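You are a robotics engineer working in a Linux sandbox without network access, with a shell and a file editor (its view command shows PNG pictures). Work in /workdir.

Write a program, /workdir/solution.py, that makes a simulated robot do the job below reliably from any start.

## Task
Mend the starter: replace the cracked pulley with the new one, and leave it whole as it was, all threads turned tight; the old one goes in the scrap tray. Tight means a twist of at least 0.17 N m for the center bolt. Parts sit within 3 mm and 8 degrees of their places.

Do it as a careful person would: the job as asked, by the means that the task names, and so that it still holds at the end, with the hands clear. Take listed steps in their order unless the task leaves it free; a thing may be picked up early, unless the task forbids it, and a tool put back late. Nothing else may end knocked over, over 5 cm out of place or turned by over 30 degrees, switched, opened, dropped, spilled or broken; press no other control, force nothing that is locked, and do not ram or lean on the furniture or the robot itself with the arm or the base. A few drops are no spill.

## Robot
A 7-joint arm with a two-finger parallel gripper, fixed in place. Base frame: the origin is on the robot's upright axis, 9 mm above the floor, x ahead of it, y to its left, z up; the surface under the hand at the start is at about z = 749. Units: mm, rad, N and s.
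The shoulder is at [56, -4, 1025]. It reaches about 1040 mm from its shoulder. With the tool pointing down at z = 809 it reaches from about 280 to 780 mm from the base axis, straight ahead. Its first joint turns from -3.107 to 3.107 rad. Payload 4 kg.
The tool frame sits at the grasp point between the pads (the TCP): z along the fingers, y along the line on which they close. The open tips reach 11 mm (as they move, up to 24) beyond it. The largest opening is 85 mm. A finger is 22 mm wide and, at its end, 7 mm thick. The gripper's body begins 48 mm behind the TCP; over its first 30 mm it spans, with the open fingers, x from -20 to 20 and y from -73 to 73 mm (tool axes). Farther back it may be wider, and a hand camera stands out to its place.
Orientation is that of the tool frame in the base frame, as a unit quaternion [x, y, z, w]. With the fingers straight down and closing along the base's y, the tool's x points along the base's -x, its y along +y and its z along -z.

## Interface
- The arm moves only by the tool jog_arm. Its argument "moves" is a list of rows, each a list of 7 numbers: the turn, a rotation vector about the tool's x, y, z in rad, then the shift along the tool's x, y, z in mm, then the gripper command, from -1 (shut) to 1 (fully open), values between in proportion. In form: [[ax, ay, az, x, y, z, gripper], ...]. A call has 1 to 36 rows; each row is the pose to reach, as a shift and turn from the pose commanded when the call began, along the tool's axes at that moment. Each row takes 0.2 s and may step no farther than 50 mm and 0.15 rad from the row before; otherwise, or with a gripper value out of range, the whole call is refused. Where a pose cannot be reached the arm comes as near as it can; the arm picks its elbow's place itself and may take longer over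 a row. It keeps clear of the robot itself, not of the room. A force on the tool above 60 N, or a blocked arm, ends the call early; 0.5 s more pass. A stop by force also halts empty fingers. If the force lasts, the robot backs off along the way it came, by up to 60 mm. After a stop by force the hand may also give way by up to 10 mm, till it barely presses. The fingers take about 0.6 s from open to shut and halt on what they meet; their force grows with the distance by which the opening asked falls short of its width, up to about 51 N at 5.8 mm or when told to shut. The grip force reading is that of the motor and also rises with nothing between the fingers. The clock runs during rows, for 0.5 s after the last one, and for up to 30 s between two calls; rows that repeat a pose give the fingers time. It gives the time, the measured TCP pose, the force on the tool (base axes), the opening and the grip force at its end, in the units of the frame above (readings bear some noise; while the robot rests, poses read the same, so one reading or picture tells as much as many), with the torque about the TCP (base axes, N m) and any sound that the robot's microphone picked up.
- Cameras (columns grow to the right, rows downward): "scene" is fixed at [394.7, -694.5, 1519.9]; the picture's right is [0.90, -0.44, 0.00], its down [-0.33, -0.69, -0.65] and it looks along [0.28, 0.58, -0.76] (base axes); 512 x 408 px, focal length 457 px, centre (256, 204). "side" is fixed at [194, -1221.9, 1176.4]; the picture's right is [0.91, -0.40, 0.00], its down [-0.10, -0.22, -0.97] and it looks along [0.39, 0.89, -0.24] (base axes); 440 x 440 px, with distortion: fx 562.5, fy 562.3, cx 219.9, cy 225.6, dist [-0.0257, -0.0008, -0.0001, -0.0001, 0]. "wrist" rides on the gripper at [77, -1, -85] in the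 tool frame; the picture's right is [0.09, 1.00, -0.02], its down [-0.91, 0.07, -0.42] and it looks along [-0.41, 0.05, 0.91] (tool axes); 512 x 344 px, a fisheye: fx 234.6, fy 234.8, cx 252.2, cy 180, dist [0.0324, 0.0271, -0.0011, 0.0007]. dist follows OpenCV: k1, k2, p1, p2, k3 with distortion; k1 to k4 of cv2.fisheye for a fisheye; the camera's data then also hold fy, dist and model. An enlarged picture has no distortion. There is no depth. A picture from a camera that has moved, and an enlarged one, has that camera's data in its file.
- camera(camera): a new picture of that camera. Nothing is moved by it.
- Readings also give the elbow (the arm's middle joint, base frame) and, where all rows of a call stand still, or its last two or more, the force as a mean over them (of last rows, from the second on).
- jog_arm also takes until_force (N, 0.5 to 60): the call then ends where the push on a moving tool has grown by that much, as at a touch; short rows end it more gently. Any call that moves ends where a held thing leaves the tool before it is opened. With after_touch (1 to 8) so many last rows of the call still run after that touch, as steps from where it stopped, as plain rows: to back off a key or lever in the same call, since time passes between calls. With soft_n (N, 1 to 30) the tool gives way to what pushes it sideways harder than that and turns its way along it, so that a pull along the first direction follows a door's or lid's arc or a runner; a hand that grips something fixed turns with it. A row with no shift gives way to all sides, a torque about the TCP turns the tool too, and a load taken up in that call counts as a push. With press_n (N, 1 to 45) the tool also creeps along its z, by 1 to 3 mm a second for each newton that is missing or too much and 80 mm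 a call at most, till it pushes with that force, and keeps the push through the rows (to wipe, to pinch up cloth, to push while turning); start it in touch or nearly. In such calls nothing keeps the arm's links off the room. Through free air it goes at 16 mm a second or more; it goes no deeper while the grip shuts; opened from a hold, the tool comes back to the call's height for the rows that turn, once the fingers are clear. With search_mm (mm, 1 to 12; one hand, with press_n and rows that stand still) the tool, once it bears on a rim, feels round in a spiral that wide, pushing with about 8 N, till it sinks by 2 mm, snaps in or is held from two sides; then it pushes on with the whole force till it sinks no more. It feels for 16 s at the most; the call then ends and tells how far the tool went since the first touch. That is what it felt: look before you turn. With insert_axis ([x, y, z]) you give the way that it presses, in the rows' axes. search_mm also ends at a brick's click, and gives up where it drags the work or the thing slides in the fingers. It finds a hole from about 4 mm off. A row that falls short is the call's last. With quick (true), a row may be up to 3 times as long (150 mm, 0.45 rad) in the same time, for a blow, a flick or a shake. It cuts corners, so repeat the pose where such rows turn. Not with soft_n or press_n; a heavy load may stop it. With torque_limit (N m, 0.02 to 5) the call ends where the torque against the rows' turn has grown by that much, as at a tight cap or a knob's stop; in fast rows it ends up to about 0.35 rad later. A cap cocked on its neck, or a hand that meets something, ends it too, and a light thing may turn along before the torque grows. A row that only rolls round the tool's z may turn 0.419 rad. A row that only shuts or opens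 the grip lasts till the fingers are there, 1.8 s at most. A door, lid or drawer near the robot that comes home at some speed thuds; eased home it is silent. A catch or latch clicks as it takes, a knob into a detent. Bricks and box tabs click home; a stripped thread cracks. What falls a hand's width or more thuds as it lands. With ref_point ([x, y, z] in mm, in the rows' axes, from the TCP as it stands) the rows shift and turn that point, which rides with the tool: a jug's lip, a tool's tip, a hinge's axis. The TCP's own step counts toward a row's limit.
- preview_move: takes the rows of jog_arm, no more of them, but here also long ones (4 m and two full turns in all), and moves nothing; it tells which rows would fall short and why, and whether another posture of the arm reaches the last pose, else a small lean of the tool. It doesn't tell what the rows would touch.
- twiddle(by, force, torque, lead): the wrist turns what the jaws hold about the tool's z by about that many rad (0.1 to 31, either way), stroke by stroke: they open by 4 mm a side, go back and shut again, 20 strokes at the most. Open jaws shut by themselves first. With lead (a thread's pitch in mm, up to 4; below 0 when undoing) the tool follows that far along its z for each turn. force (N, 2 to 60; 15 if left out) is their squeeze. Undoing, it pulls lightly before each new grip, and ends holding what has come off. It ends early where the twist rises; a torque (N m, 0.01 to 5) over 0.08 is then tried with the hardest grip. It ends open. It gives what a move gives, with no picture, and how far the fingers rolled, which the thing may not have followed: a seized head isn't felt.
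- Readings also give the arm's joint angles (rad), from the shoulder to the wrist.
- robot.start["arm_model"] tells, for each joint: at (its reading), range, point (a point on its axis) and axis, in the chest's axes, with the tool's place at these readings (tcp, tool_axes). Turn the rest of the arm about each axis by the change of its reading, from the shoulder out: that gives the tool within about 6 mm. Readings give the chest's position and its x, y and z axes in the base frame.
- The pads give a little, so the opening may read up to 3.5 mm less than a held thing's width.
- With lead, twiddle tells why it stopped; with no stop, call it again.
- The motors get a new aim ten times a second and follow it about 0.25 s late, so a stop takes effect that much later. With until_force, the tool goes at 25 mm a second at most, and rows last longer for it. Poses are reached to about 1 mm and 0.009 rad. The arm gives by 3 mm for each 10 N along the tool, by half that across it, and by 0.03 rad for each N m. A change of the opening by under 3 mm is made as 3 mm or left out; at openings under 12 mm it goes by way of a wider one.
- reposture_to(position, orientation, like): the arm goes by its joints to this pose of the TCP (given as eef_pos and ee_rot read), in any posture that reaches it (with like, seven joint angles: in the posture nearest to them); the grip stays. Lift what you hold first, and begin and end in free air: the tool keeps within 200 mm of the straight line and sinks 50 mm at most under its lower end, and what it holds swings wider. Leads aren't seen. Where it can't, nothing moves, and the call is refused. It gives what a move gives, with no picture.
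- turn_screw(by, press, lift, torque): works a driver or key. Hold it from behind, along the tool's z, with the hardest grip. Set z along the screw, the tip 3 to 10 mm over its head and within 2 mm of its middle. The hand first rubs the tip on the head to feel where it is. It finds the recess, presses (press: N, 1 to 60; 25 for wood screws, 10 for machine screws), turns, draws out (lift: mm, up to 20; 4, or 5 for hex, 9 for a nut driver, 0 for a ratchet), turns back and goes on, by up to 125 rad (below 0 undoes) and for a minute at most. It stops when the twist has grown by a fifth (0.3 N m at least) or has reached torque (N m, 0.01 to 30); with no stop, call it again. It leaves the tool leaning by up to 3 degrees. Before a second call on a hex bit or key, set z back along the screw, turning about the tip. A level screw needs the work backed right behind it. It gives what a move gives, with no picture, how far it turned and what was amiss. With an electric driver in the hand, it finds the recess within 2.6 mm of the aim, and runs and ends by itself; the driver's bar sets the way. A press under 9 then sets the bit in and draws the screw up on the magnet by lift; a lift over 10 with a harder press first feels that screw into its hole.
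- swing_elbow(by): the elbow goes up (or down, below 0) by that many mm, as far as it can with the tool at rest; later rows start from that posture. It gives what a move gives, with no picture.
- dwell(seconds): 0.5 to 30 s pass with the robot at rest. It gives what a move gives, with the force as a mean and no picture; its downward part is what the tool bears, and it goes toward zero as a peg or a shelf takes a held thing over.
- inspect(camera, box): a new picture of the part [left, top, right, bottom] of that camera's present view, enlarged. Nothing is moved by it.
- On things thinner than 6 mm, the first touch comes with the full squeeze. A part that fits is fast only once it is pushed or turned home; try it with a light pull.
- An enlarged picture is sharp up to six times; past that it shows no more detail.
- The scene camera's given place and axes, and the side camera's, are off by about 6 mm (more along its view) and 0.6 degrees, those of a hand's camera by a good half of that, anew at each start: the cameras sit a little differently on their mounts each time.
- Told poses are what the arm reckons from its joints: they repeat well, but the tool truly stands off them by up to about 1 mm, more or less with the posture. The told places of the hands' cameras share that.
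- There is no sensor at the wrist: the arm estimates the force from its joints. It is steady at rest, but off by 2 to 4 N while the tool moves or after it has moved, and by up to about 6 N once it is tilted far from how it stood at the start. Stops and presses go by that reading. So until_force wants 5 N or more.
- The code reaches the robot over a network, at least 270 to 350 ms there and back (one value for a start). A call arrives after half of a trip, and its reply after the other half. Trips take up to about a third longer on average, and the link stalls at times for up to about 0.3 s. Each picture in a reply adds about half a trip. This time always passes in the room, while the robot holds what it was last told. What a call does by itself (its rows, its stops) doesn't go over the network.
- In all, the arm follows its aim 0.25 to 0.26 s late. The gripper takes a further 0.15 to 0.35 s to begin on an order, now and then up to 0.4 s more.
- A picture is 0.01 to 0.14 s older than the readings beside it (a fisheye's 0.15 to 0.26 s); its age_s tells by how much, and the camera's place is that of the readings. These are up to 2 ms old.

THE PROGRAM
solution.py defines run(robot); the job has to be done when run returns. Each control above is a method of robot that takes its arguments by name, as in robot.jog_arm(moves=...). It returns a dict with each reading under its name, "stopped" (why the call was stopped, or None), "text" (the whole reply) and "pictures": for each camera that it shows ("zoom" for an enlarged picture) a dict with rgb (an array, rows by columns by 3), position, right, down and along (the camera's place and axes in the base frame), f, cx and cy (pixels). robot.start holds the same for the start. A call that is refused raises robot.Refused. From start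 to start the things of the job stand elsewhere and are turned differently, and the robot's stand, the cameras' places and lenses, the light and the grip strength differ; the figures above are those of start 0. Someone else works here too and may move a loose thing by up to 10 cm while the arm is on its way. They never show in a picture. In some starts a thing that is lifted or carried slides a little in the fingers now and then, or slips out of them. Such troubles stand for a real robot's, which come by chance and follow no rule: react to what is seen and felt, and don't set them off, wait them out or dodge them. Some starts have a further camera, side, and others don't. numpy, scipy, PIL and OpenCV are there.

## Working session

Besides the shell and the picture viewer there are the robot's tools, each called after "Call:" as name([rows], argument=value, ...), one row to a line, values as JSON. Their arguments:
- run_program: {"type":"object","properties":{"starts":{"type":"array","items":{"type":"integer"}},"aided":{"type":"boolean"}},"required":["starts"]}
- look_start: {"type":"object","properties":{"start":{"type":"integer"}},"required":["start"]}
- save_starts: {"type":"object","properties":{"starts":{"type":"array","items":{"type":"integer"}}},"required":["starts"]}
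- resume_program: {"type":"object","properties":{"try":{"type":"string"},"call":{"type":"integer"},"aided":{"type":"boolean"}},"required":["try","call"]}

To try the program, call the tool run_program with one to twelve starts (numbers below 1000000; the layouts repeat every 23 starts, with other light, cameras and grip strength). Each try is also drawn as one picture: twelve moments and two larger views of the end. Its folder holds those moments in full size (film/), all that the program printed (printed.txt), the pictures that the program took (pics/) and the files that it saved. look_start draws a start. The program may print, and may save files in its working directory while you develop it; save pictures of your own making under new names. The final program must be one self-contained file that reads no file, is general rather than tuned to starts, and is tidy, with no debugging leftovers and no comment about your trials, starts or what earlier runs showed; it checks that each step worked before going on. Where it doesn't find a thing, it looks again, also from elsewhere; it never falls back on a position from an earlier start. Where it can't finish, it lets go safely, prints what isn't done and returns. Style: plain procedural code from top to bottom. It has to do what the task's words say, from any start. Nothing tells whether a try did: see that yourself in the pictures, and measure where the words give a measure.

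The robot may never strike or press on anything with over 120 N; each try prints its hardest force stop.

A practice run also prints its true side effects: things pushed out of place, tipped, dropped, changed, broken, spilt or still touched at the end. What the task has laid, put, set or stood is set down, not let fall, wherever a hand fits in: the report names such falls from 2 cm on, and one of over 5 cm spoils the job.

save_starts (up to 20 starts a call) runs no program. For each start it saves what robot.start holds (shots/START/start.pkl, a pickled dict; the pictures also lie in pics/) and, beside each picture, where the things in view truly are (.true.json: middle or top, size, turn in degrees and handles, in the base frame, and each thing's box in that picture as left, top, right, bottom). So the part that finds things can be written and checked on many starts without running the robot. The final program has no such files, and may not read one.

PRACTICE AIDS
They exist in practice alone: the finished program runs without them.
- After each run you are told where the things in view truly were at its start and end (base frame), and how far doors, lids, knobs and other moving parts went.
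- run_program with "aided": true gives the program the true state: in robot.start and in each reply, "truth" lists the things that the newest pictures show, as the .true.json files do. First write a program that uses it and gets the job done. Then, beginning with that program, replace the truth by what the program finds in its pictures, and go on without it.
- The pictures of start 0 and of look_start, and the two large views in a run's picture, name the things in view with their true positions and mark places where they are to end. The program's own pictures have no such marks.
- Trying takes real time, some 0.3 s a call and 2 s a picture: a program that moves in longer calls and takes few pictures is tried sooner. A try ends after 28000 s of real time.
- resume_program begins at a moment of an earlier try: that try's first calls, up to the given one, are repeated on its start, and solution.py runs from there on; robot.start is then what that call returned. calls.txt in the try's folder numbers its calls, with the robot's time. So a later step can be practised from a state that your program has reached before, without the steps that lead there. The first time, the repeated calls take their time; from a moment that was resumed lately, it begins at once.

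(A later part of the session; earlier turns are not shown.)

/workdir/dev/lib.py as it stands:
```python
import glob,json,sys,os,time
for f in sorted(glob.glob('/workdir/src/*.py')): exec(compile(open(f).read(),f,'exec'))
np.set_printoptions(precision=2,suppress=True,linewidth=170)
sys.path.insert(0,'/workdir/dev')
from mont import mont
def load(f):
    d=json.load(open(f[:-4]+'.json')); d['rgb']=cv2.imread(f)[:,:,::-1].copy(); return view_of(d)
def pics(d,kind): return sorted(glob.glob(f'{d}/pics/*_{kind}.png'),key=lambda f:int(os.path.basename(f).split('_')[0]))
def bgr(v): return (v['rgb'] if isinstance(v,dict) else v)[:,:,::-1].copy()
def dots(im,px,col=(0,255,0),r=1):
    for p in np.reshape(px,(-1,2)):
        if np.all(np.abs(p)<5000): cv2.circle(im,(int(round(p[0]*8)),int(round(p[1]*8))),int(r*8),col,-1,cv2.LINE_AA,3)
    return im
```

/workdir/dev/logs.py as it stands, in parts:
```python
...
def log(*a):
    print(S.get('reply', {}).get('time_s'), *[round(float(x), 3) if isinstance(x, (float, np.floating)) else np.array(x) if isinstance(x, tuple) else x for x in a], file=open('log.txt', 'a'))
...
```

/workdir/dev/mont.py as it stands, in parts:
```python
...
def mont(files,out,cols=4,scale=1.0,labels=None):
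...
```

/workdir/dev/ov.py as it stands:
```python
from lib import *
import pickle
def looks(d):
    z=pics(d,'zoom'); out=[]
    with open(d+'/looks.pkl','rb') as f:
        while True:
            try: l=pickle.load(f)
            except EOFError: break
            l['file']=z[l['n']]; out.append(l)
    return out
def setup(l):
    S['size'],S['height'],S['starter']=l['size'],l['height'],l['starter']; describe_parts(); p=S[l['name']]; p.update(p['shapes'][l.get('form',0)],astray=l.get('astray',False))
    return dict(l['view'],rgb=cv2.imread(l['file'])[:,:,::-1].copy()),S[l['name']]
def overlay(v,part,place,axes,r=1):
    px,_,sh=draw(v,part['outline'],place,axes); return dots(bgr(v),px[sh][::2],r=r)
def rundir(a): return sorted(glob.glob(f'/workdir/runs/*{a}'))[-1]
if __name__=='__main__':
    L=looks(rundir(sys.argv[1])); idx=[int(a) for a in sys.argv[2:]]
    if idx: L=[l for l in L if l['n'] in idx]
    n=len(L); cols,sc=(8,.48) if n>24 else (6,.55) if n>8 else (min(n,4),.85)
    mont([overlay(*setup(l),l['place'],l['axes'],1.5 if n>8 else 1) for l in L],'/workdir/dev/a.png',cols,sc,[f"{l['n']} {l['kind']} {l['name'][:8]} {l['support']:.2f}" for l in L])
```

```bash
cd /workdir; echo 121; grep -B14 TROUBLE runs/021_start121/log.txt | cut -c1-200; echo 126; grep -B32 TROUBLE runs/021_start126/log.txt | cut -c1-220 | head -14; grep ROOM runs/021_start126/log.txt; echo 127; grep -B12 -A22 TROUBLE runs/021_start127/log.txt | grep -v '\^\^' | cut -c1-220
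```

```text
121
855.9 at? first pawl [-0.04  0.29 -0.  ] 0.007
863.5 #43 see second pawl [485.16  -3.5  705.81] -0.4 0.0 sup 0.99 err [-0.84 -0.5  -0.19] 0.6 tilt 0
863.5 at? second pawl [-149.59  381.76  -41.65] 1.652
863.5 grip [ 7.89  1.57  0.2  -1.66]
875.3 took second pawl 8.8 8.866 [ 0.04  0.17 -0.14]
888.1 #44 held second pawl [ 636.26 -385.09  781.64] -94.8 0.2 sup 0.79 err [ 0.26 -0.09  2.64] 0.2 tilt 0
888.1 shift [0.93 0.17 0.05] [-0.    0.01  0.  ]
893.2 lowered [0.35 0.19 7.38] [0.3, -1.1, 2.5]
895.6 pressed 0 [ 0.45 -0.01  7.28] [0.3, -1.8, 6.0]
912.9   note ['the tool went since the first touch: [0.9, -0.4, -4.2]'] [635.0, -385.8, 780.8] 8.8
912.9 pressed 2 [ 1.35 -0.81  3.28] [0.6, -1.6, 8.5]
929.9   note ['the tool went since the first touch: [-0.5, -0.2, 0.0]'] [634.5, -385.9, 780.8] 8.8
929.9 pressed 3.5 [ 0.85 -0.91  3.28] [-5.0, -2.8, 9.7]
932.4 ASIDE
940.5 TROUBLE Traceback (most recent call last):
126
938.6 SEARCH first pawl
944.7 #49 see first pawl [ 633.79 -275.63  790.63] -57.3 2.5 sup 0.98 err [-0.21  0.37 -0.37] -0.3 tilt 0
964.8 #50 see first pawl [ 633.98 -275.61  790.78] -57.2 0.6 sup 0.98 err [-0.02  0.39 -0.22] -0.2 tilt 0
972.3 #51 stereo first pawl [ 633.74 -275.83  790.11] -57.4 0.8 sup 0.97 err [-0.26  0.17 -0.89] -0.4 tilt 0
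972.3 at? first pawl [ -38.19 -151.84  -42.07] 0.378
972.3 grip [ 5.27  1.57  0.   -1.38]
989.2 took first pawl 13.7 9.201 [ 0.31 -0.1  -0.06]
989.2 STUCK
992.6 SEARCH first pawl
998.6 #52 see first pawl [ 632.5  -274.83  790.37] -60.6 3.6 sup 0.97 err [ 0.5  -0.83 -0.63] 0.4 tilt 0
1018.2 #53 see first pawl [ 632.81 -274.11  790.95] -60.5 1.2 sup 0.98 err [ 0.81 -0.11 -0.05] 0.5 tilt 0
1025.3 #54 stereo first pawl [ 632.44 -274.46  789.05] -60.8 0.5 sup 0.93 err [ 0.44 -0.46 -1.95] 0.2 tilt 0
1025.3 at? first pawl [ -39.49 -150.46  -42.07] 0.319
1025.3 grip [ 6.2   1.57  0.   -1.38]
87.0 ROOM -39
127
824.3 #42 stereo second pawl-back [ 364.72 -547.81  770.61] -128.9 0.5 sup 0.96 err [-0.28 -0.81 -0.39] -179.9 tilt 180
824.3 at? second pawl [-171.93 -554.63   37.81] 2.856
824.3 grip [16.46 -1.57  0.3   7.46]
836.6 BLOCKED [-0.3   0.72 10.82]
838.5 SEARCH second pawl
845.9 #43 see second pawl-back [ 364.74 -547.71  771.44] -129.0 0.7 sup 0.98 err [-0.26 -0.71  0.44] 180.0 tilt 180
864.4 #44 see second pawl-back [ 364.88 -548.14  771.17] -129.0 0.9 sup 0.99 err [-0.12 -1.14  0.17] 180.0 tilt 180
872.1 #45 stereo second pawl-back [ 364.71 -547.88  770.24] -128.9 0.4 sup 0.88 err [-0.29 -0.88 -0.76] -179.9 tilt 180
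872.1 at? second pawl [-171.94 -554.7    37.44] 2.855
872.1 grip [ 7.99 -1.57  0.    7.46]
885.1 took second pawl 8.0 8.207 [-0.09  0.23  0.09]
896.6   note ['stopped in row 10: the held thing left the tool; the commanded pose is now the measured one'] [468.9, -191.2, 814.5] 0.0
896.6 TROUBLE Traceback (most recent call last):
  File "solution.py", line 1322, in run
    steps[0][0]()
  File "solution.py", line 1266, in take_apart
    park(pawl, place)
  File "solution.py", line 1245, in park
    transfer(part, free_spot(max(part["radius"], 25)))
  File "solution.py", line 1165, in transfer
    turn_upright(part)
  File "solution.py", line 1149, in turn_upright
    transfer(part, spot, yaw + np.pi, to_roll=True)
  File "solution.py", line 1177, in transfer
    if not deliver(part, goal, last_yaw) and holding(part):
  File "solution.py", line 1082, in deliver
    if not carry(part, goal["place"], yaw):
  File "solution.py", line 1371, in carry
```

```bash
cd /workdir; grep -A40 TROUBLE runs/021_start127/log.txt | grep -v '\^\^' | tail -14; for k in 123 129 130 122 124 128; do echo == $k; grep -B3 BLOCKED runs/021_start$k/log.txt | grep -E "#|BLOCK|grip" | cut -c1-130 | tail -12; done; tail -32 runs/021_start130/log.txt | head -14 | cut -c1-150
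cd dev; cat > last.py <<'EOF'
from ov import *
ims=[];lab=[]
for d in sorted(glob.glob(f'/workdir/runs/{sys.argv[1]}_*')):
    T={l['n']:l for l in looks(d)}; n=None; seen=[]
    for line in open(d+'/log.txt'):
        w=line.split()
        if len(w)>2 and w[1][0]=='#' and w[2]=='see': n=int(w[1][1:])
        if len(w)>1 and w[1] in ('BLOCKED','STUCK','ASIDE') and all(np.linalg.norm(T[n]['place']-p)>15 for p in seen):
            l=T[n]; seen.append(l['place']); ims.append(overlay(*setup(l),l['place'],l['axes'],1.2)); lab.append(f"{d.split('start')[1]}#{n} {w[1]}")
mont(ims,'a.png',6,.6,lab)
EOF
python3 last.py 021
```

```text
    try: return _carry(part, place, yaw)
  File "solution.py", line 1056, in carry
    came = move(over, axes, 22, floor=lambda point: carrying_height(part, point) + below, **detour(over, axes))
  File "solution.py", line 645, in move
    return follow(poses + poses[-1:])
  File "solution.py", line 1378, in follow
    _follow(poses[k:k + 3])
  File "solution.py", line 574, in follow
    note(S["robot"].jog_arm(moves=np.array(rows).tolist(), **options))
Refused: row 1 steps farther than a row can; nothing moved
== 123
677.9 #27 see spring-side [ 649.52 -262.47  698.56] 76.3 0.0 sup 2.27 err [-0.48 -0.47  1.56] -88.7 tilt 90
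677.9 grip [6.42 3.14 0.   8.64]
688.6 BLOCKED [ 0.38  0.07 14.35]
702.9 #29 see spring-side [ 649.76 -262.22  698.56] 76.2 0.0 sup 2.28 err [-0.24 -0.22  1.56] -88.8 tilt 90
702.9 grip [7.42 3.14 0.   8.64]
714.1 BLOCKED [ 0.24  0.32 14.65]
727.9 #31 see spring-side [ 649.47 -261.94  698.56] 76.6 0.0 sup 2.72 err [-0.53  0.06  1.56] -88.4 tilt 90
727.9 grip [8.41 3.14 0.   8.64]
739.2 BLOCKED [ 0.23 -0.36 14.25]
753.1 #33 see spring-side [ 649.67 -262.18  698.56] 76.5 0.0 sup 2.37 err [-0.33 -0.18  1.56] -88.5 tilt 90
753.1 grip [9.41 3.14 0.   8.64]
764.5 BLOCKED [-0.17 -0.42 14.35]
== 129
1233.5 #75 stereo spring [ 561.9  -319.1   743.13] 7.5 6.3 sup 0.83 err [ 0.9  -1.1  -0.87]  tilt 0
1233.5 grip [ 2.14  3.14  0.   -0.  ]
1248.0 BLOCKED [-0.3  -0.1  28.18]
1260.6 #78 stereo spring [ 562.25 -318.87  741.88] 7.4 4.7 sup 0.8 err [ 1.25 -0.87 -2.12]  tilt 0
1260.6 grip [ 2.3   5.11  0.   -0.  ]
1272.2 BLOCKED [ 0.45 -0.43 29.83]
1287.6 #81 stereo spring [ 562.19 -319.73  745.72] 7.5 5.4 sup 0.75 err [ 1.19 -1.73  1.72]  tilt 0
1287.6 grip [ 3.02  4.32  0.   -0.  ]
1299.0 BLOCKED [ 0.21  0.43 25.78]
1311.6 #84 stereo spring [ 561.81 -319.33  743.09] 7.7 6.8 sup 0.83 err [ 0.81 -1.33 -0.91]  tilt 0
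1311.6 grip [ 3.19  3.14  0.   -0.  ]
1325.5 BLOCKED [-0.71 -0.07 28.32]
== 130
1053.3 #62 stereo spring [ 554.66 -420.82  702.93] -0.2 5.5 sup 0.88 err [ 0.66 -0.82  1.93]  tilt 0
1053.3 grip [2.03 3.14 0.   0.  ]
1068.1 BLOCKED [-0.26 -0.38 26.85]
1084.0 #65 stereo spring [ 554.29 -420.52  700.52] -0.4 6.0 sup 0.87 err [ 0.29 -0.52 -0.48]  tilt 0
1084.0 grip [2.07 4.32 0.   0.  ]
1093.5 BLOCKED [ 3.01 -1.08 28.66]
1109.4 #68 stereo spring [ 554.25 -419.94  699.09] -0.2 7.4 sup 0.86 err [ 0.25  0.06 -1.91]  tilt 0
1109.4 grip [2.6  5.11 0.   0.  ]
1118.7 BLOCKED [ 0.55 -0.06 30.68]
1135.0 #71 stereo spring [ 554.25 -419.78  698.93] -0.1 7.2 sup 0.89 err [ 0.25  0.22 -2.07]  tilt 0
1135.0 grip [3.08 3.14 0.   0.  ]
1149.7 BLOCKED [-0.15  0.08 31.15]
== 122
569.9 #25 stereo spring [ 413.4  -537.12  768.75] 0.9 5.2 sup 0.85 err [-0.6   0.88 -2.25]  tilt 180
569.9 grip [ 1.15  4.71  0.   -0.01]
581.1 BLOCKED [-0.3  -0.48  8.35]
596.6 #28 stereo spring [ 414.01 -537.04  768.59] 1.0 7.3 sup 0.86 err [ 0.01  0.96 -2.41]  tilt 180
596.6 grip [ 2.05  0.    0.   -0.4 ]
608.4 BLOCKED [-0.61  0.04 11.21]
629.2 #32 stereo spring [ 413.55 -537.26  768.35] 1.4 5.5 sup 0.81 err [-0.45  0.74 -2.65]  tilt 180
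629.2 grip [ 2.19  4.32  0.   -0.01]
641.8 BLOCKED [-0.05  0.36  8.74]
662.9 #36 stereo spring [ 414.18 -537.24  769.25] 1.2 6.8 sup 0.81 err [ 0.18  0.76 -1.75]  tilt 180
662.9 grip [2.83 2.75 0.   0.78]
677.5 BLOCKED [ 0.32  0.14 10.55]
== 124
657.3 #32 stereo second pawl-side [691.99  62.93 803.91] 125.5 8.3 sup 0.64 err [-1.01 -1.07 -0.09] -86.5 tilt 90
657.3 grip [ 0.2  -1.57  0.    8.25]
667.9 BLOCKED [ 0.32  0.33 10.29]
702.6 #35 stereo second pawl-side [692.98  63.42 805.84] 123.9 5.1 sup 0.84 err [-0.02 -0.58  1.84] -88.1 tilt 90
702.6 grip [ 1.18 -1.57  0.    8.25]
712.1 BLOCKED [ 0.69  0.05 10.09]
746.0 #38 stereo second pawl-side [692.65  63.76 805.87] 123.8 5.2 sup 0.86 err [-0.35 -0.24  1.87] -88.2 tilt 90
746.0 grip [ 2.18 -1.57  0.    8.25]
754.8 BLOCKED [ 0.08  0.09 16.09]
== 128
673.1 #27 stereo second pawl [ 550.38 -174.16  778.5 ] -107.8 0.8 sup 1.0 err [-0.62 -0.16 -0.5 ] 0.2 tilt 0
673.1 grip [ 4.25  1.57  0.   -2.35]
687.7 BLOCKED [0.12 0.24 6.84]
723.1 #30 stereo second pawl [ 550.29 -174.09  778.98] -107.8 1.3 sup 1.0 err [-0.71 -0.09 -0.02] 0.2 tilt 0
723.1 grip [ 5.29  1.57  0.   -2.35]
735.3 BLOCKED [ 0.21 -0.33  6.74]
772.2 #33 stereo second pawl [ 550.56 -173.96  778.73] -107.7 1.1 sup 1.0 err [-0.44  0.04 -0.27] 0.3 tilt 0
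772.2 grip [ 3.98  1.57  0.   -2.35]
784.9 BLOCKED [-0.28 -0.01  6.64]
1135.0 at? spring [-54.85 -69.58 -52.71] -0.003
1135.0 grip [3.08 3.14 0.   0.  ]
1149.7 BLOCKED [-0.15  0.08 31.15]
1151.5 SEARCH spring
1157.5 #72 see spring [ 554.18 -420.41  700.28] -0.2 4.0 sup 0.89 err [ 0.18 -0.41 -0.72]  tilt 0
1163.2 #73 see spring [ 554.01 -420.57  701.26] -0.3 5.5 sup 0.93 err [ 0.01 -0.57  0.26]  tilt 0
1165.5 #74 stereo spring [ 554.  -420.8  702.1] -0.3 4.5 sup 0.83 err [ 0.  -0.8  1.1]  tilt 0
1165.5 at? spring [-55.1  -70.6  -49.54] -0.005
1165.5 grip [3.26 3.93 0.   0.  ]
1175.3 took spring 22.9 22.923 [ 0.5  -0.3   0.18]
1182.5 #75 held spring [ 609.74 -349.92  771.7 ] -0.1 0.1 sup 0.71 err [-0.26  0.08  0.7 ]  tilt 0
1182.5 shift [-0.32 -0.27 -0.  ] [-0.01  0.01 -0.  ]
1188.8 lowered [ 0.2  -0.2   1.66] [0.3, 0.7, 0.1]
1191.2 pressed 0 [ 0.2  -0.3   1.66] [-2.2, 2.5, 7.9]
```

View /workdir/dev/a.png

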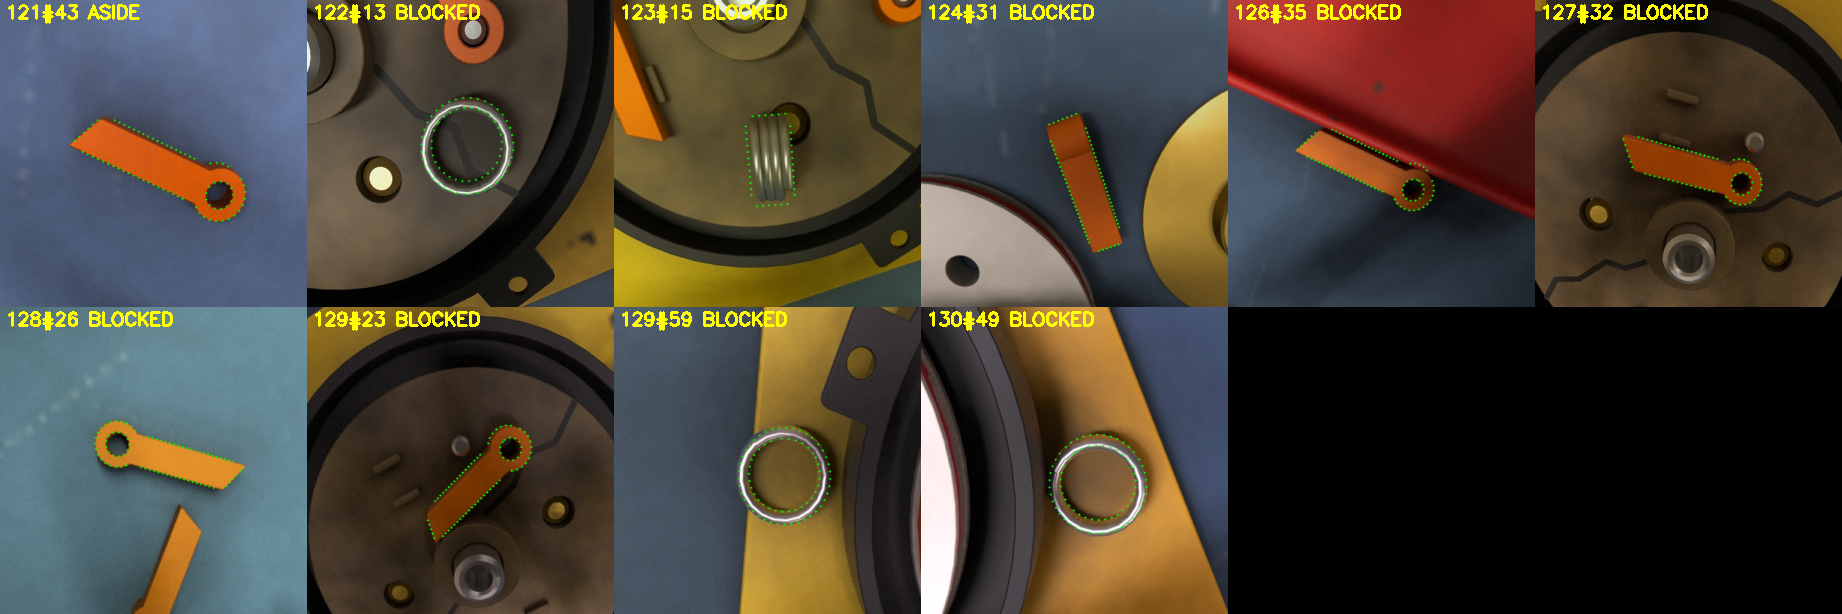

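```bash
cd /workdir; head -24 runs/021_start126/log.txt | cut -c1-170; sed -n 8,45p runs/021_start126/calls.txt | tr '\n' ';'; echo; grep -c . runs/021_start126/log.txt; grep -H ROOM runs/01[679]_*/log.txt runs/021_*/log.txt | awk '$NF<0' | sed 's#runs/##; s#/log.txt##' | tr '\n' ';'; cd dev; python3 - <<'EOF'
from ov import *
for l in looks(rundir('021_start126')):
    t=[t for t in l['truth'] if t['name']=='paint can' and 'centre' in t]
    if t: print(l['n'],t[0])
d=rundir('021_start126')
mont([d+'/map.png']+sorted(glob.glob(d+'/film/*'))[:7],'a.png',4,.9)
EOF
python3 sum.py 016 | cut -c1-330
```

```text
20.0 starter 0.3 [670. -86. 794.] 1.06
25.7 #0 see tray [ 709.61 -342.7   771.07] 35.5 0.0 sup 0.91 err [  5.61  -1.7  -19.93] -0.5 tilt 0
32.2 #1 see new pulley [657.36 212.17 826.44] -90.7 0.0 sup 0.98 err [ 1.36  5.17 35.44] 0.3 tilt 0
44.1 #2 see retainer [668.05 -86.21 846.25] 0.0 0.0 sup 0.98 err [ 6.05  1.79 -1.75]  tilt 0
49.5 #3 see retainer [661.08 -81.51 846.24] 0.0 0.0 sup 0.97 err [-0.92  6.49 -1.76]  tilt 0
55.0 #4 see retainer [667.79 -85.99 846.62] -0.0 0.0 sup 0.97 err [ 5.79  2.01 -1.38]  tilt 0
60.5 #5 see retainer [664.57 -93.25 846.01] 0.0 0.0 sup 0.97 err [ 2.57 -5.25 -1.99]  tilt 0
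60.5 calibration 4 4.734 [-2.55  5.69  0.47 -0.06 -4.96  2.93  0.12  3.79 -4.07 -2.52]
87.0 levels 848.807 790.998 1.03 1.082
87.0 ROOM -39
102.3 bolt top 81.305
183.5   note ['fingers rolled: -16.406', 'strokes: 6'] [662.1, -87.6, 894.8] 24.5
196.2 bolt top 84.901
270.2   note ['fingers rolled: -12.915', 'strokes: 5'] [661.8, -87.2, 896.5] 22.3
285.5 bolt top 87.39
308.1   note ['fingers rolled: -3.491', 'strokes: 2', 'stopped: it has come off its thread and is still held'] [662.1, -87.2, 902.3] 16.8
319.5 #6 see retainer [662.76 -87.73 846.92] 0.0 0.0 sup 0.98 err [ 0.76  0.27 -1.08]  tilt 0
321.6 #7 see retainer [662.41 -87.44 847.05] -0.0 0.0 sup 0.97 err [ 0.41  0.56 -0.95]  tilt 0
321.6 at? retainer [190.39  85.12  56.05] 0
321.6 grip [ 0.23  0.39  0.   -0.4 ]
336.6 took retainer 38.4 38.536 [-0.01 -0.36  0.03]
345.1 #8 held retainer [ 471.54 -173.07  835.39] -22.8 0.2 sup 1.0 err [ 0.54 -0.07 -0.61]  tilt 0
345.1 shift [-0.16  0.27  0.16] [ 0.04  0.01 -0.  ]
354.8 lowered [ 0.3  -0.54 -0.31] [-0.7, 0.5, 0.2]
8 20.4 s camera;9 25.7 s jog_arm;10 26.0 s camera;11 26.6 s inspect;12 32.2 s jog_arm;13 32.6 s camera;14 33.3 s inspect;15 38.6 s jog_arm;16 40.8 s jog_arm;17 44.1 s jog_arm;18 44.4 s inspect;19 49.5 s jog_arm;20 49.9 s inspect;21 55.0 s jog_arm;22 55.3 s inspect;23 60.5 s jog_arm;24 60.9 s inspect;25 66.0 s jog_arm;26 67.4 s jog_arm;27 70.7 s jog_arm;28 72.6 s jog_arm;29 74.1 s jog_arm;30 75.6 s jog_arm;31 77.8 s jog_arm;32 79.7 s jog_arm;33 83.6 s jog_arm;34 85.5 s jog_arm;35 87.0 s jog_arm;36 89.5 s jog_arm;37 94.4 s jog_arm;38 95.9 s jog_arm;39 99.0 s jog_arm;40 100.9 s jog_arm;41 102.3 s jog_arm;42 103.9 s jog_arm;43 105.4 s jog_arm;44 183.5 s twiddle;45 184.9 s jog_arm;
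164
019_start124:86.7 ROOM -29;019_start125:643.4 ROOM -1;019_start125:660.6 ROOM -16;019_start125:1199.8 ROOM -27;019_start126:595.7 ROOM -30;019_start126:619.9 ROOM -45;021_start124:842.4 ROOM -19;021_start126:87.0 ROOM -39;021_start128:664.7 ROOM -2;0 {'name': 'paint can', 'centre': [429.0, 24.0, 872.0], 'size': [154.0, 154.0, 162.0], 'yaw': 41.0, 'tilt': 0, 'foot_top_z': [791.0, 953.0]}
1 {'name': 'paint can', 'centre': [429.0, 24.0, 872.0], 'size': [154.0, 154.0, 162.0], 'yaw': 41.0, 'tilt': 0, 'foot_top_z': [791.0, 953.0]}
2 {'name': 'paint can', 'centre': [429.0, 24.0, 872.0], 'size': [154.0, 154.0, 162.0], 'yaw': 41.0, 'tilt': 0, 'foot_top_z': [791.0, 953.0]}
3 {'name': 'paint can', 'centre': [429.0, 24.0, 872.0], 'size': [154.0, 154.0, 162.0], 'yaw': 41.0, 'tilt': 0, 'foot_top_z': [791.0, 953.0]}
4 {'name': 'paint can', 'centre': [429.0, 24.0, 872.0], 'size': [154.0, 154.0, 162.0], 'yaw': 41.0, 'tilt': 0, 'foot_top_z': [791.0, 953.0]}
5 {'name': 'paint can', 'centre': [429.0, 24.0, 872.0], 'size': [154.0, 154.0, 162.0], 'yaw': 41.0, 'tilt': 0, 'foot_top_z': [791.0, 953.0]}
6 {'name': 'paint can', 'centre': [429.0, 24.0, 872.0], 'size': [154.0, 154.0, 162.0], 'yaw': 41.0, 'tilt': 0, 'foot_top_z': [791.0, 953.0]}
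7 {'name': 'paint can', 'centre': [429.0, 24.0, 872.0], 'size': [154.0, 154.0, 162.0], 'yaw': 41.0, 'tilt': 0, 'foot_top_z': [791.0, 953.0]}
8 {'name': 'paint can', 'centre': [429.0, 24.0, 872.0], 'size': [154.0, 154.0, 162.0], 'yaw': 41.0, 'tilt': 0, 'foot_top_z': [791.0, 953.0]}
9 {'name': 'paint can', 'centre': [429.0, 24.0, 872.0], 'size': [154.0, 154.0, 162.0], 'yaw': 41.0, 'tilt': 0, 'foot_top_z': [791.0, 953.0]}
10 {'name': 'paint can', 'centre': [429.0, 24.0, 872.0], 'size': [154.0, 154.0, 162.0], 'yaw': 41.0, 'tilt': 0, 'foot_top_z': [791.0, 953.0]}
11 {'name': 'paint can', 'centre': [429.0, 24.0, 872.0], 'size': [154.0, 154.0, 162.0], 'yaw': 41.0, 'tilt': 0, 'foot_top_z': [791.0, 953.0]}
12 {'name': 'paint can', 'centre': [429.0, 24.0, 872.0], 'size': [154.0, 154.0, 162.0], 'yaw': 41.0, 'tilt': 0, 'foot_top_z': [791.0, 953.0]}
13 {'name': 'paint can', 'centre': [429.0, 24.0, 872.0], 'size': [154.0, 154.0, 162.0], 'yaw': 41.0, 'tilt': 0, 'foot_top_z': [791.0, 953.0]}
14 {'name': 'paint can', 'centre': [429.0, 24.0, 872.0], 'size': [154.0, 154.0, 162.0], 'yaw': 41.0, 'tilt': 0, 'foot_top_z': [791.0, 953.0]}
15 {'name': 'paint can', 'centre': [429.0, 24.0, 872.0], 'size': [154.0, 154.0, 162.0], 'yaw': 41.0, 'tilt': 0, 'foot_top_z': [791.0, 953.0]}
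16 {'name': 'paint can', 'centre': [429.0, 24.0, 872.0], 'size': [154.0, 154.0, 162.0], 'yaw': 41.0, 'tilt': 0, 'foot_top_z': [791.0, 953.0]}
17 {'name': 'paint can', 'centre': [429.0, 24.0, 872.0], 'size': [154.0, 154.0, 162.0], 'yaw': 41.0, 'tilt': 0, 'foot_top_z': [791.0, 953.0]}
18 {'name': 'paint can', 'centre': [429.0, 24.0, 872.0], 'size': [154.0, 154.0, 162.0], 'yaw': 41.0, 'tilt': 0, 'foot_top_z': [791.0, 953.0]}
19 {'name': 'paint can', 'centre': [429.0, 24.0, 872.0], 'size': [154.0, 154.0, 162.0], 'yaw': 41.0, 'tilt': 0, 'foot_top_z': [791.0, 953.0]}
20 {'name': 'paint can', 'centre': [429.0, 24.0, 872.0], 'size': [154.0, 154.0, 162.0], 'yaw': 41.0, 'tilt': 0, 'foot_top_z': [791.0, 953.0]}
21 {'name': 'paint can', 'centre': [429.0, 24.0, 872.0], 'size': [154.0, 154.0, 162.0], 'yaw': 41.0, 'tilt': 0, 'foot_top_z': [791.0, 953.0]}
22 {'name': 'paint can', 'centre': [429.0, 24.0, 872.0], 'size': [154.0, 154.0, 162.0], 'yaw': 41.0, 'tilt': 0, 'foot_top_z': [791.0, 953.0]}
23 {'name': 'paint can', 'centre': [429.0, 24.0, 872.0], 'size': [154.0, 154.0, 162.0], 'yaw': 41.0, 'tilt': 0, 'foot_top_z': [791.0, 953.0]}
24 {'name': 'paint can', 'centre': [429.0, 24.0, 872.0], 'size': [154.0, 154.0, 162.0], 'yaw': 41.0, 'tilt': 0, 'foot_top_z': [791.0, 953.0]}
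25 {'name': 'paint can', 'centre': [429.0, 24.0, 872.0], 'size': [154.0, 154.0, 162.0], 'yaw': 41.0, 'tilt': 0, 'foot_top_z': [791.0, 953.0]}
26 {'name': 'paint can', 'centre': [429.0, 24.0, 872.0], 'size': [154.0, 154.0, 162.0], 'yaw': 41.0, 'tilt': 0, 'foot_top_z': [791.0, 953.0]}
27 {'name': 'paint can', 'centre': [429.0, 24.0, 872.0], 'size': [154.0, 154.0, 162.0], 'yaw': 41.0, 'tilt': 0, 'foot_top_z': [791.0, 953.0]}
28 {'name': 'paint can', 'centre': [427.0, 12.0, 872.0], 'size': [154.0, 154.0, 162.0], 'yaw': 36.0, 'tilt': 0, 'foot_top_z': [791.0, 953.0]}
29 {'name': 'paint can', 'centre': [427.0, 12.0, 872.0], 'size': [154.0, 154.0, 162.0], 'yaw': 36.0, 'tilt': 0, 'foot_top_z': [791.0, 953.0]}
30 {'name': 'paint can', 'centre': [427.0, 12.0, 872.0], 'size': [154.0, 154.0, 162.0], 'yaw': 36.0, 'tilt': 0, 'foot_top_z': [791.0, 953.0]}
31 {'name': 'paint can', 'centre': [427.0, 12.0, 872.0], 'size': [154.0, 154.0, 162.0], 'yaw': 36.0, 'tilt': 0, 'foot_top_z': [791.0, 953.0]}
32 {'name': 'paint can', 'centre': [427.0, 12.0, 872.0], 'size': [154.0, 154.0, 162.0], 'yaw': 36.0, 'tilt': 0, 'foot_top_z': [791.0, 953.0]}
33 {'name': 'paint can', 'centre': [427.0, 12.0, 872.0], 'size': [154.0, 154.0, 162.0], 'yaw': 36.0, 'tilt': 0, 'foot_top_z': [791.0, 953.0]}
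34 {'name': 'paint can', 'centre': [427.0, 12.0, 872.0], 'size': [154.0, 154.0, 162.0], 'yaw': 36.0, 'tilt': 0, 'foot_top_z': [791.0, 953.0]}
35 {'name': 'paint can', 'centre': [427.0, 12.0, 872.0], 'size': [154.0, 154.0, 162.0], 'yaw': 36.0, 'tilt': 0, 'foot_top_z': [791.0, 953.0]}
36 {'name': 'paint can', 'centre': [427.0, 12.0, 872.0], 'size': [154.0, 154.0, 162.0], 'yaw': 36.0, 'tilt': 0, 'foot_top_z': [791.0, 953.0]}
37 {'name': 'paint can', 'centre': [427.0, 12.0, 872.0], 'size': [154.0, 154.0, 162.0], 'yaw': 36.0, 'tilt': 0, 'foot_top_z': [791.0, 953.0]}
38 {'name': 'paint can', 'centre': [427.0, 12.0, 872.0], 'size': [154.0, 154.0, 162.0], 'yaw': 36.0, 'tilt': 0, 'foot_top_z': [791.0, 953.0]}
39 {'name': 'paint can', 'centre': [427.0, 12.0, 872.0], 'size': [154.0, 154.0, 162.0], 'yaw': 36.0, 'tilt': 0, 'foot_top_z': [791.0, 953.0]}
40 {'name': 'paint can', 'centre': [427.0, 12.0, 872.0], 'size': [154.0, 154.0, 162.0], 'yaw': 36.0, 'tilt': 0, 'foot_top_z': [791.0, 953.0]}
41 {'name': 'paint can', 'centre': [427.0, 12.0, 872.0], 'size': [154.0, 154.0, 162.0], 'yaw': 36.0, 'tilt': 0, 'foot_top_z': [791.0, 953.0]}
42 {'name': 'paint can', 'centre': [427.0, 12.0, 872.0], 'size': [154.0, 154.0, 162.0], 'yaw': 36.0, 'tilt': 0, 'foot_top_z': [791.0, 953.0]}
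43 {'name': 'paint can', 'centre': [427.0, 12.0, 872.0], 'size': [154.0, 154.0, 162.0], 'yaw': 36.0, 'tilt': 0, 'foot_top_z': [791.0, 953.0]}
44 {'name': 'paint can', 'centre': [427.0, 12.0, 872.0], 'size': [154.0, 154.0, 162.0], 'yaw': 36.0, 'tilt': 0, 'foot_top_z': [791.0, 953.0]}
45 {'name': 'paint can', 'centre': [427.0, 12.0, 872.0], 'size': [154.0, 154.0, 162.0], 'yaw': 36.0, 'tilt': 0, 'foot_top_z': [791.0, 953.0]}
46 {'name': 'paint can', 'centre': [427.0, 12.0, 872.0], 'size': [154.0, 154.0, 162.0], 'yaw': 36.0, 'tilt': 0, 'foot_top_z': [791.0, 953.0]}
47 {'name': 'paint can', 'centre': [427.0, 12.0, 872.0], 'size': [154.0, 154.0, 162.0], 'yaw': 36.0, 'tilt': 0, 'foot_top_z': [791.0, 953.0]}
48 {'name': 'paint can', 'centre': [427.0, 12.0, 872.0], 'size': [154.0, 154.0, 162.0], 'yaw': 36.0, 'tilt': 0, 'foot_top_z': [791.0, 953.0]}
49 {'name': 'paint can', 'centre': [427.0, 12.0, 872.0], 'size': [154.0, 154.0, 162.0], 'yaw': 36.0, 'tilt': 0, 'foot_top_z': [791.0, 953.0]}
50 {'name': 'paint can', 'centre': [427.0, 12.0, 872.0], 'size': [154.0, 154.0, 162.0], 'yaw': 36.0, 'tilt': 0, 'foot_top_z': [791.0, 953.0]}
51 {'name': 'paint can', 'centre': [427.0, 12.0, 872.0], 'size': [154.0, 154.0, 162.0], 'yaw': 36.0, 'tilt': 0, 'foot_top_z': [791.0, 953.0]}
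52 {'name': 'paint can', 'centre': [427.0, 12.0, 872.0], 'size': [154.0, 154.0, 162.0], 'yaw': 36.0, 'tilt': 0, 'foot_top_z': [791.0, 953.0]}
53 {'name': 'paint can', 'centre': [427.0, 12.0, 872.0], 'size': [154.0, 154.0, 162.0], 'yaw': 36.0, 'tilt': 0, 'foot_top_z': [791.0, 953.0]}
54 {'name': 'paint can', 'centre': [427.0, 12.0, 872.0], 'size': [154.0, 154.0, 162.0], 'yaw': 36.0, 'tilt': 0, 'foot_top_z': [791.0, 953.0]}
55 {'name': 'paint can', 'centre': [427.0, 12.0, 872.0], 'size': [154.0, 154.0, 162.0], 'yaw': 36.0, 'tilt': 0, 'foot_top_z': [791.0, 953.0]}
56 {'name': 'paint can', 'centre': [427.0, 12.0, 872.0], 'size': [154.0, 154.0, 162.0], 'yaw': 36.0, 'tilt': 0, 'foot_top_z': [791.0, 953.0]}
57 {'name': 'paint can', 'centre': [427.0, 12.0, 872.0], 'size': [154.0, 154.0, 162.0], 'yaw': 36.0, 'tilt': 0, 'foot_top_z': [791.0, 953.0]}
58 {'name': 'paint can', 'centre': [427.0, 12.0, 872.0], 'size': [154.0, 154.0, 162.0], 'yaw': 36.0, 'tilt': 0, 'foot_top_z': [791.0, 953.0]}
59 {'name': 'paint can', 'centre': [427.0, 12.0, 872.0], 'size': [154.0, 154.0, 162.0], 'yaw': 36.0, 'tilt': 0, 'foot_top_z': [791.0, 953.0]}
60 {'name': 'paint can', 'centre': [427.0, 12.0, 872.0], 'size': [154.0, 154.0, 162.0], 'yaw': 36.0, 'tilt': 0, 'foot_top_z': [791.0, 953.0]}
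100 OK :: cal4/3 h0.882 s0.92 off |ret |spr |old |new L35 p0:20 p2:-1 |fir L8 p0:-0 |sec |spr L2 p0:2 p2:2 p3.5:-0 |ret TIGHT |old
101 OK :: cal4/5 h1.054 s1.018 off |ret |spr |old #19new=0.0 #20new=0.0 SEAR |new |fir |sec L3 p0:-0 |spr |ret TIGHT |old
102 OK :: cal4/3 h0.973 s0.998 off |ret |spr |old |new |fir |sec |spr |ret TIGHT |old
103 Stopped, because the second pawl is nowhere to be seen :: cal4/1 h1.034 s1.086 off |ret |spr |old <423.9'stopped in row 11: the held thing left the tool; the commanded pose is now the measured one'] [637.8, 22.6, 9> SEAR #16old=0.28 |old |new #26fir=0.0 #27fir=0.0 SEAR #30fir=0.51 |fir L9 p0:4 p2:-0 #36sec=0.0 #37sec=0.0 SEA
104 OK :: cal4/1 h0.941 s0.965 off |ret |spr |old L19 p0:19 #20new=0.0 #21new=0.0 SEAR #22new=0.0 |new |fir |sec |spr |ret TIGHT |old
105 OK :: cal4/3 h1.012 s1.046 off |ret |spr |old |new |fir |sec |spr |ret TIGHT |old
106 Stopped, because the starter, the new pulley and the tray were not all found :: #1new=0.0 #2new=0.0 #3new=0.0 #4new=0.0 #5new=0.0 #6new=0.0 #7new=0.0 #8new=0.0 #9new=0.0 #10new=0.0 #11new=0.0 #12new=0.0 #14new=0.0 #15new=0.0 #16new=0.0 #17new=0.0 #18new=0.0 #19new=0.0 #20new=0.0 #21new=0.0 #22new=0.0 #23new=0.04 #24new=0.0 #
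107 OK :: cal4/5 h1.037 s1.07 off |ret |spr L2 p0:2 |old |new |fir L9 p0:1 |sec |spr |ret TIGHT |old
108 OK :: cal4/7 h0.897 s0.939 off |ret |spr |old |new |fir |sec L8 p0:5 p2:1 |spr |ret TIGHT |old L2 p0:2
109 OK :: cal4/2 h1.009 s1.031 off |ret |spr L1 p0:1 |old |new |fir L9 p0:-0 |sec |spr |ret TIGHT |old
110 OK :: cal4/7 h0.968 s0.993 off |ret |spr |old |new |fir |sec |spr |ret TIGHT |old
111 Stopped, because the retainer could not be put in its place :: cal4/1 h0.975 s0.998 off |ret ASIDE SEAR |ret ASIDE SEAR |ret ASIDE SEAR |ret ASIDE SEAR |ret ASIDE SEAR |ret ASIDE SEAR |ret ASIDE SEAR |ret ASIDE TROU RETAINER_SEAT)
```

View /workdir/dev/a.png

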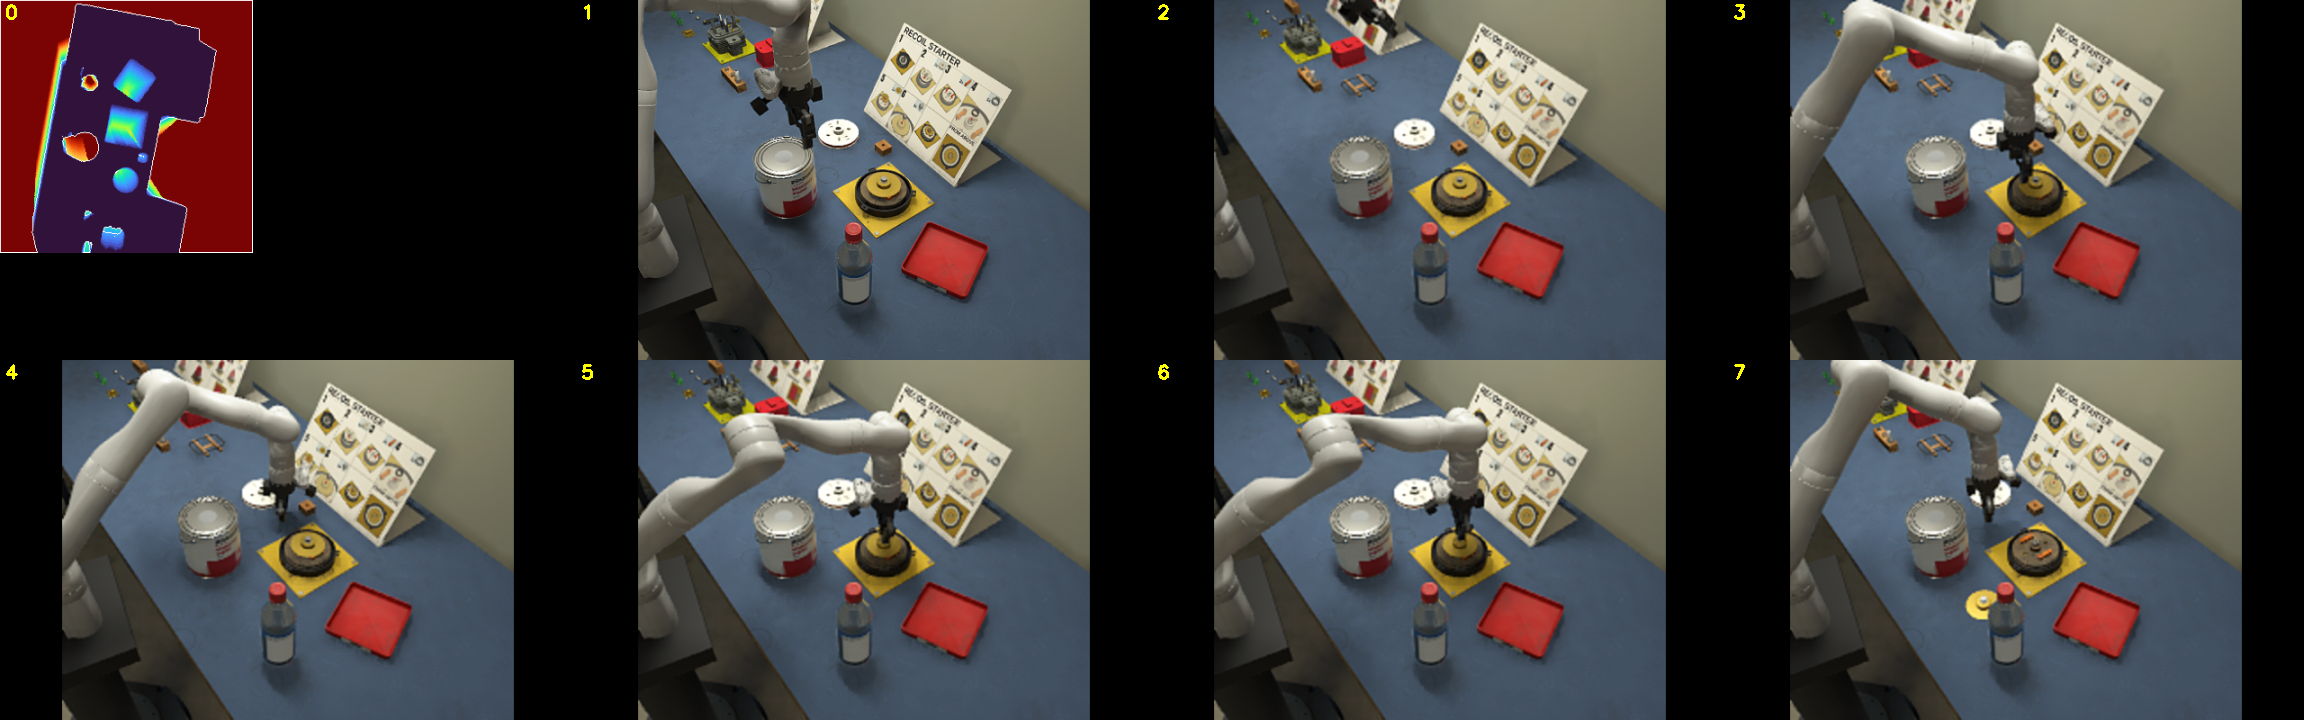

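```bash
cd /workdir/dev; python3 - <<'EOF'
from ov import *
ds=['021_start126','019_start126','019_start124','019_start125','021_start124','021_start128']
mont([cv2.resize(cv2.imread(rundir(d)+'/map.png')[40:240,30:200],None,fx=3,fy=3,interpolation=cv2.INTER_NEAREST) for d in ds],'a.png',3,1,ds)
EOF
```

```text
(no output)
```

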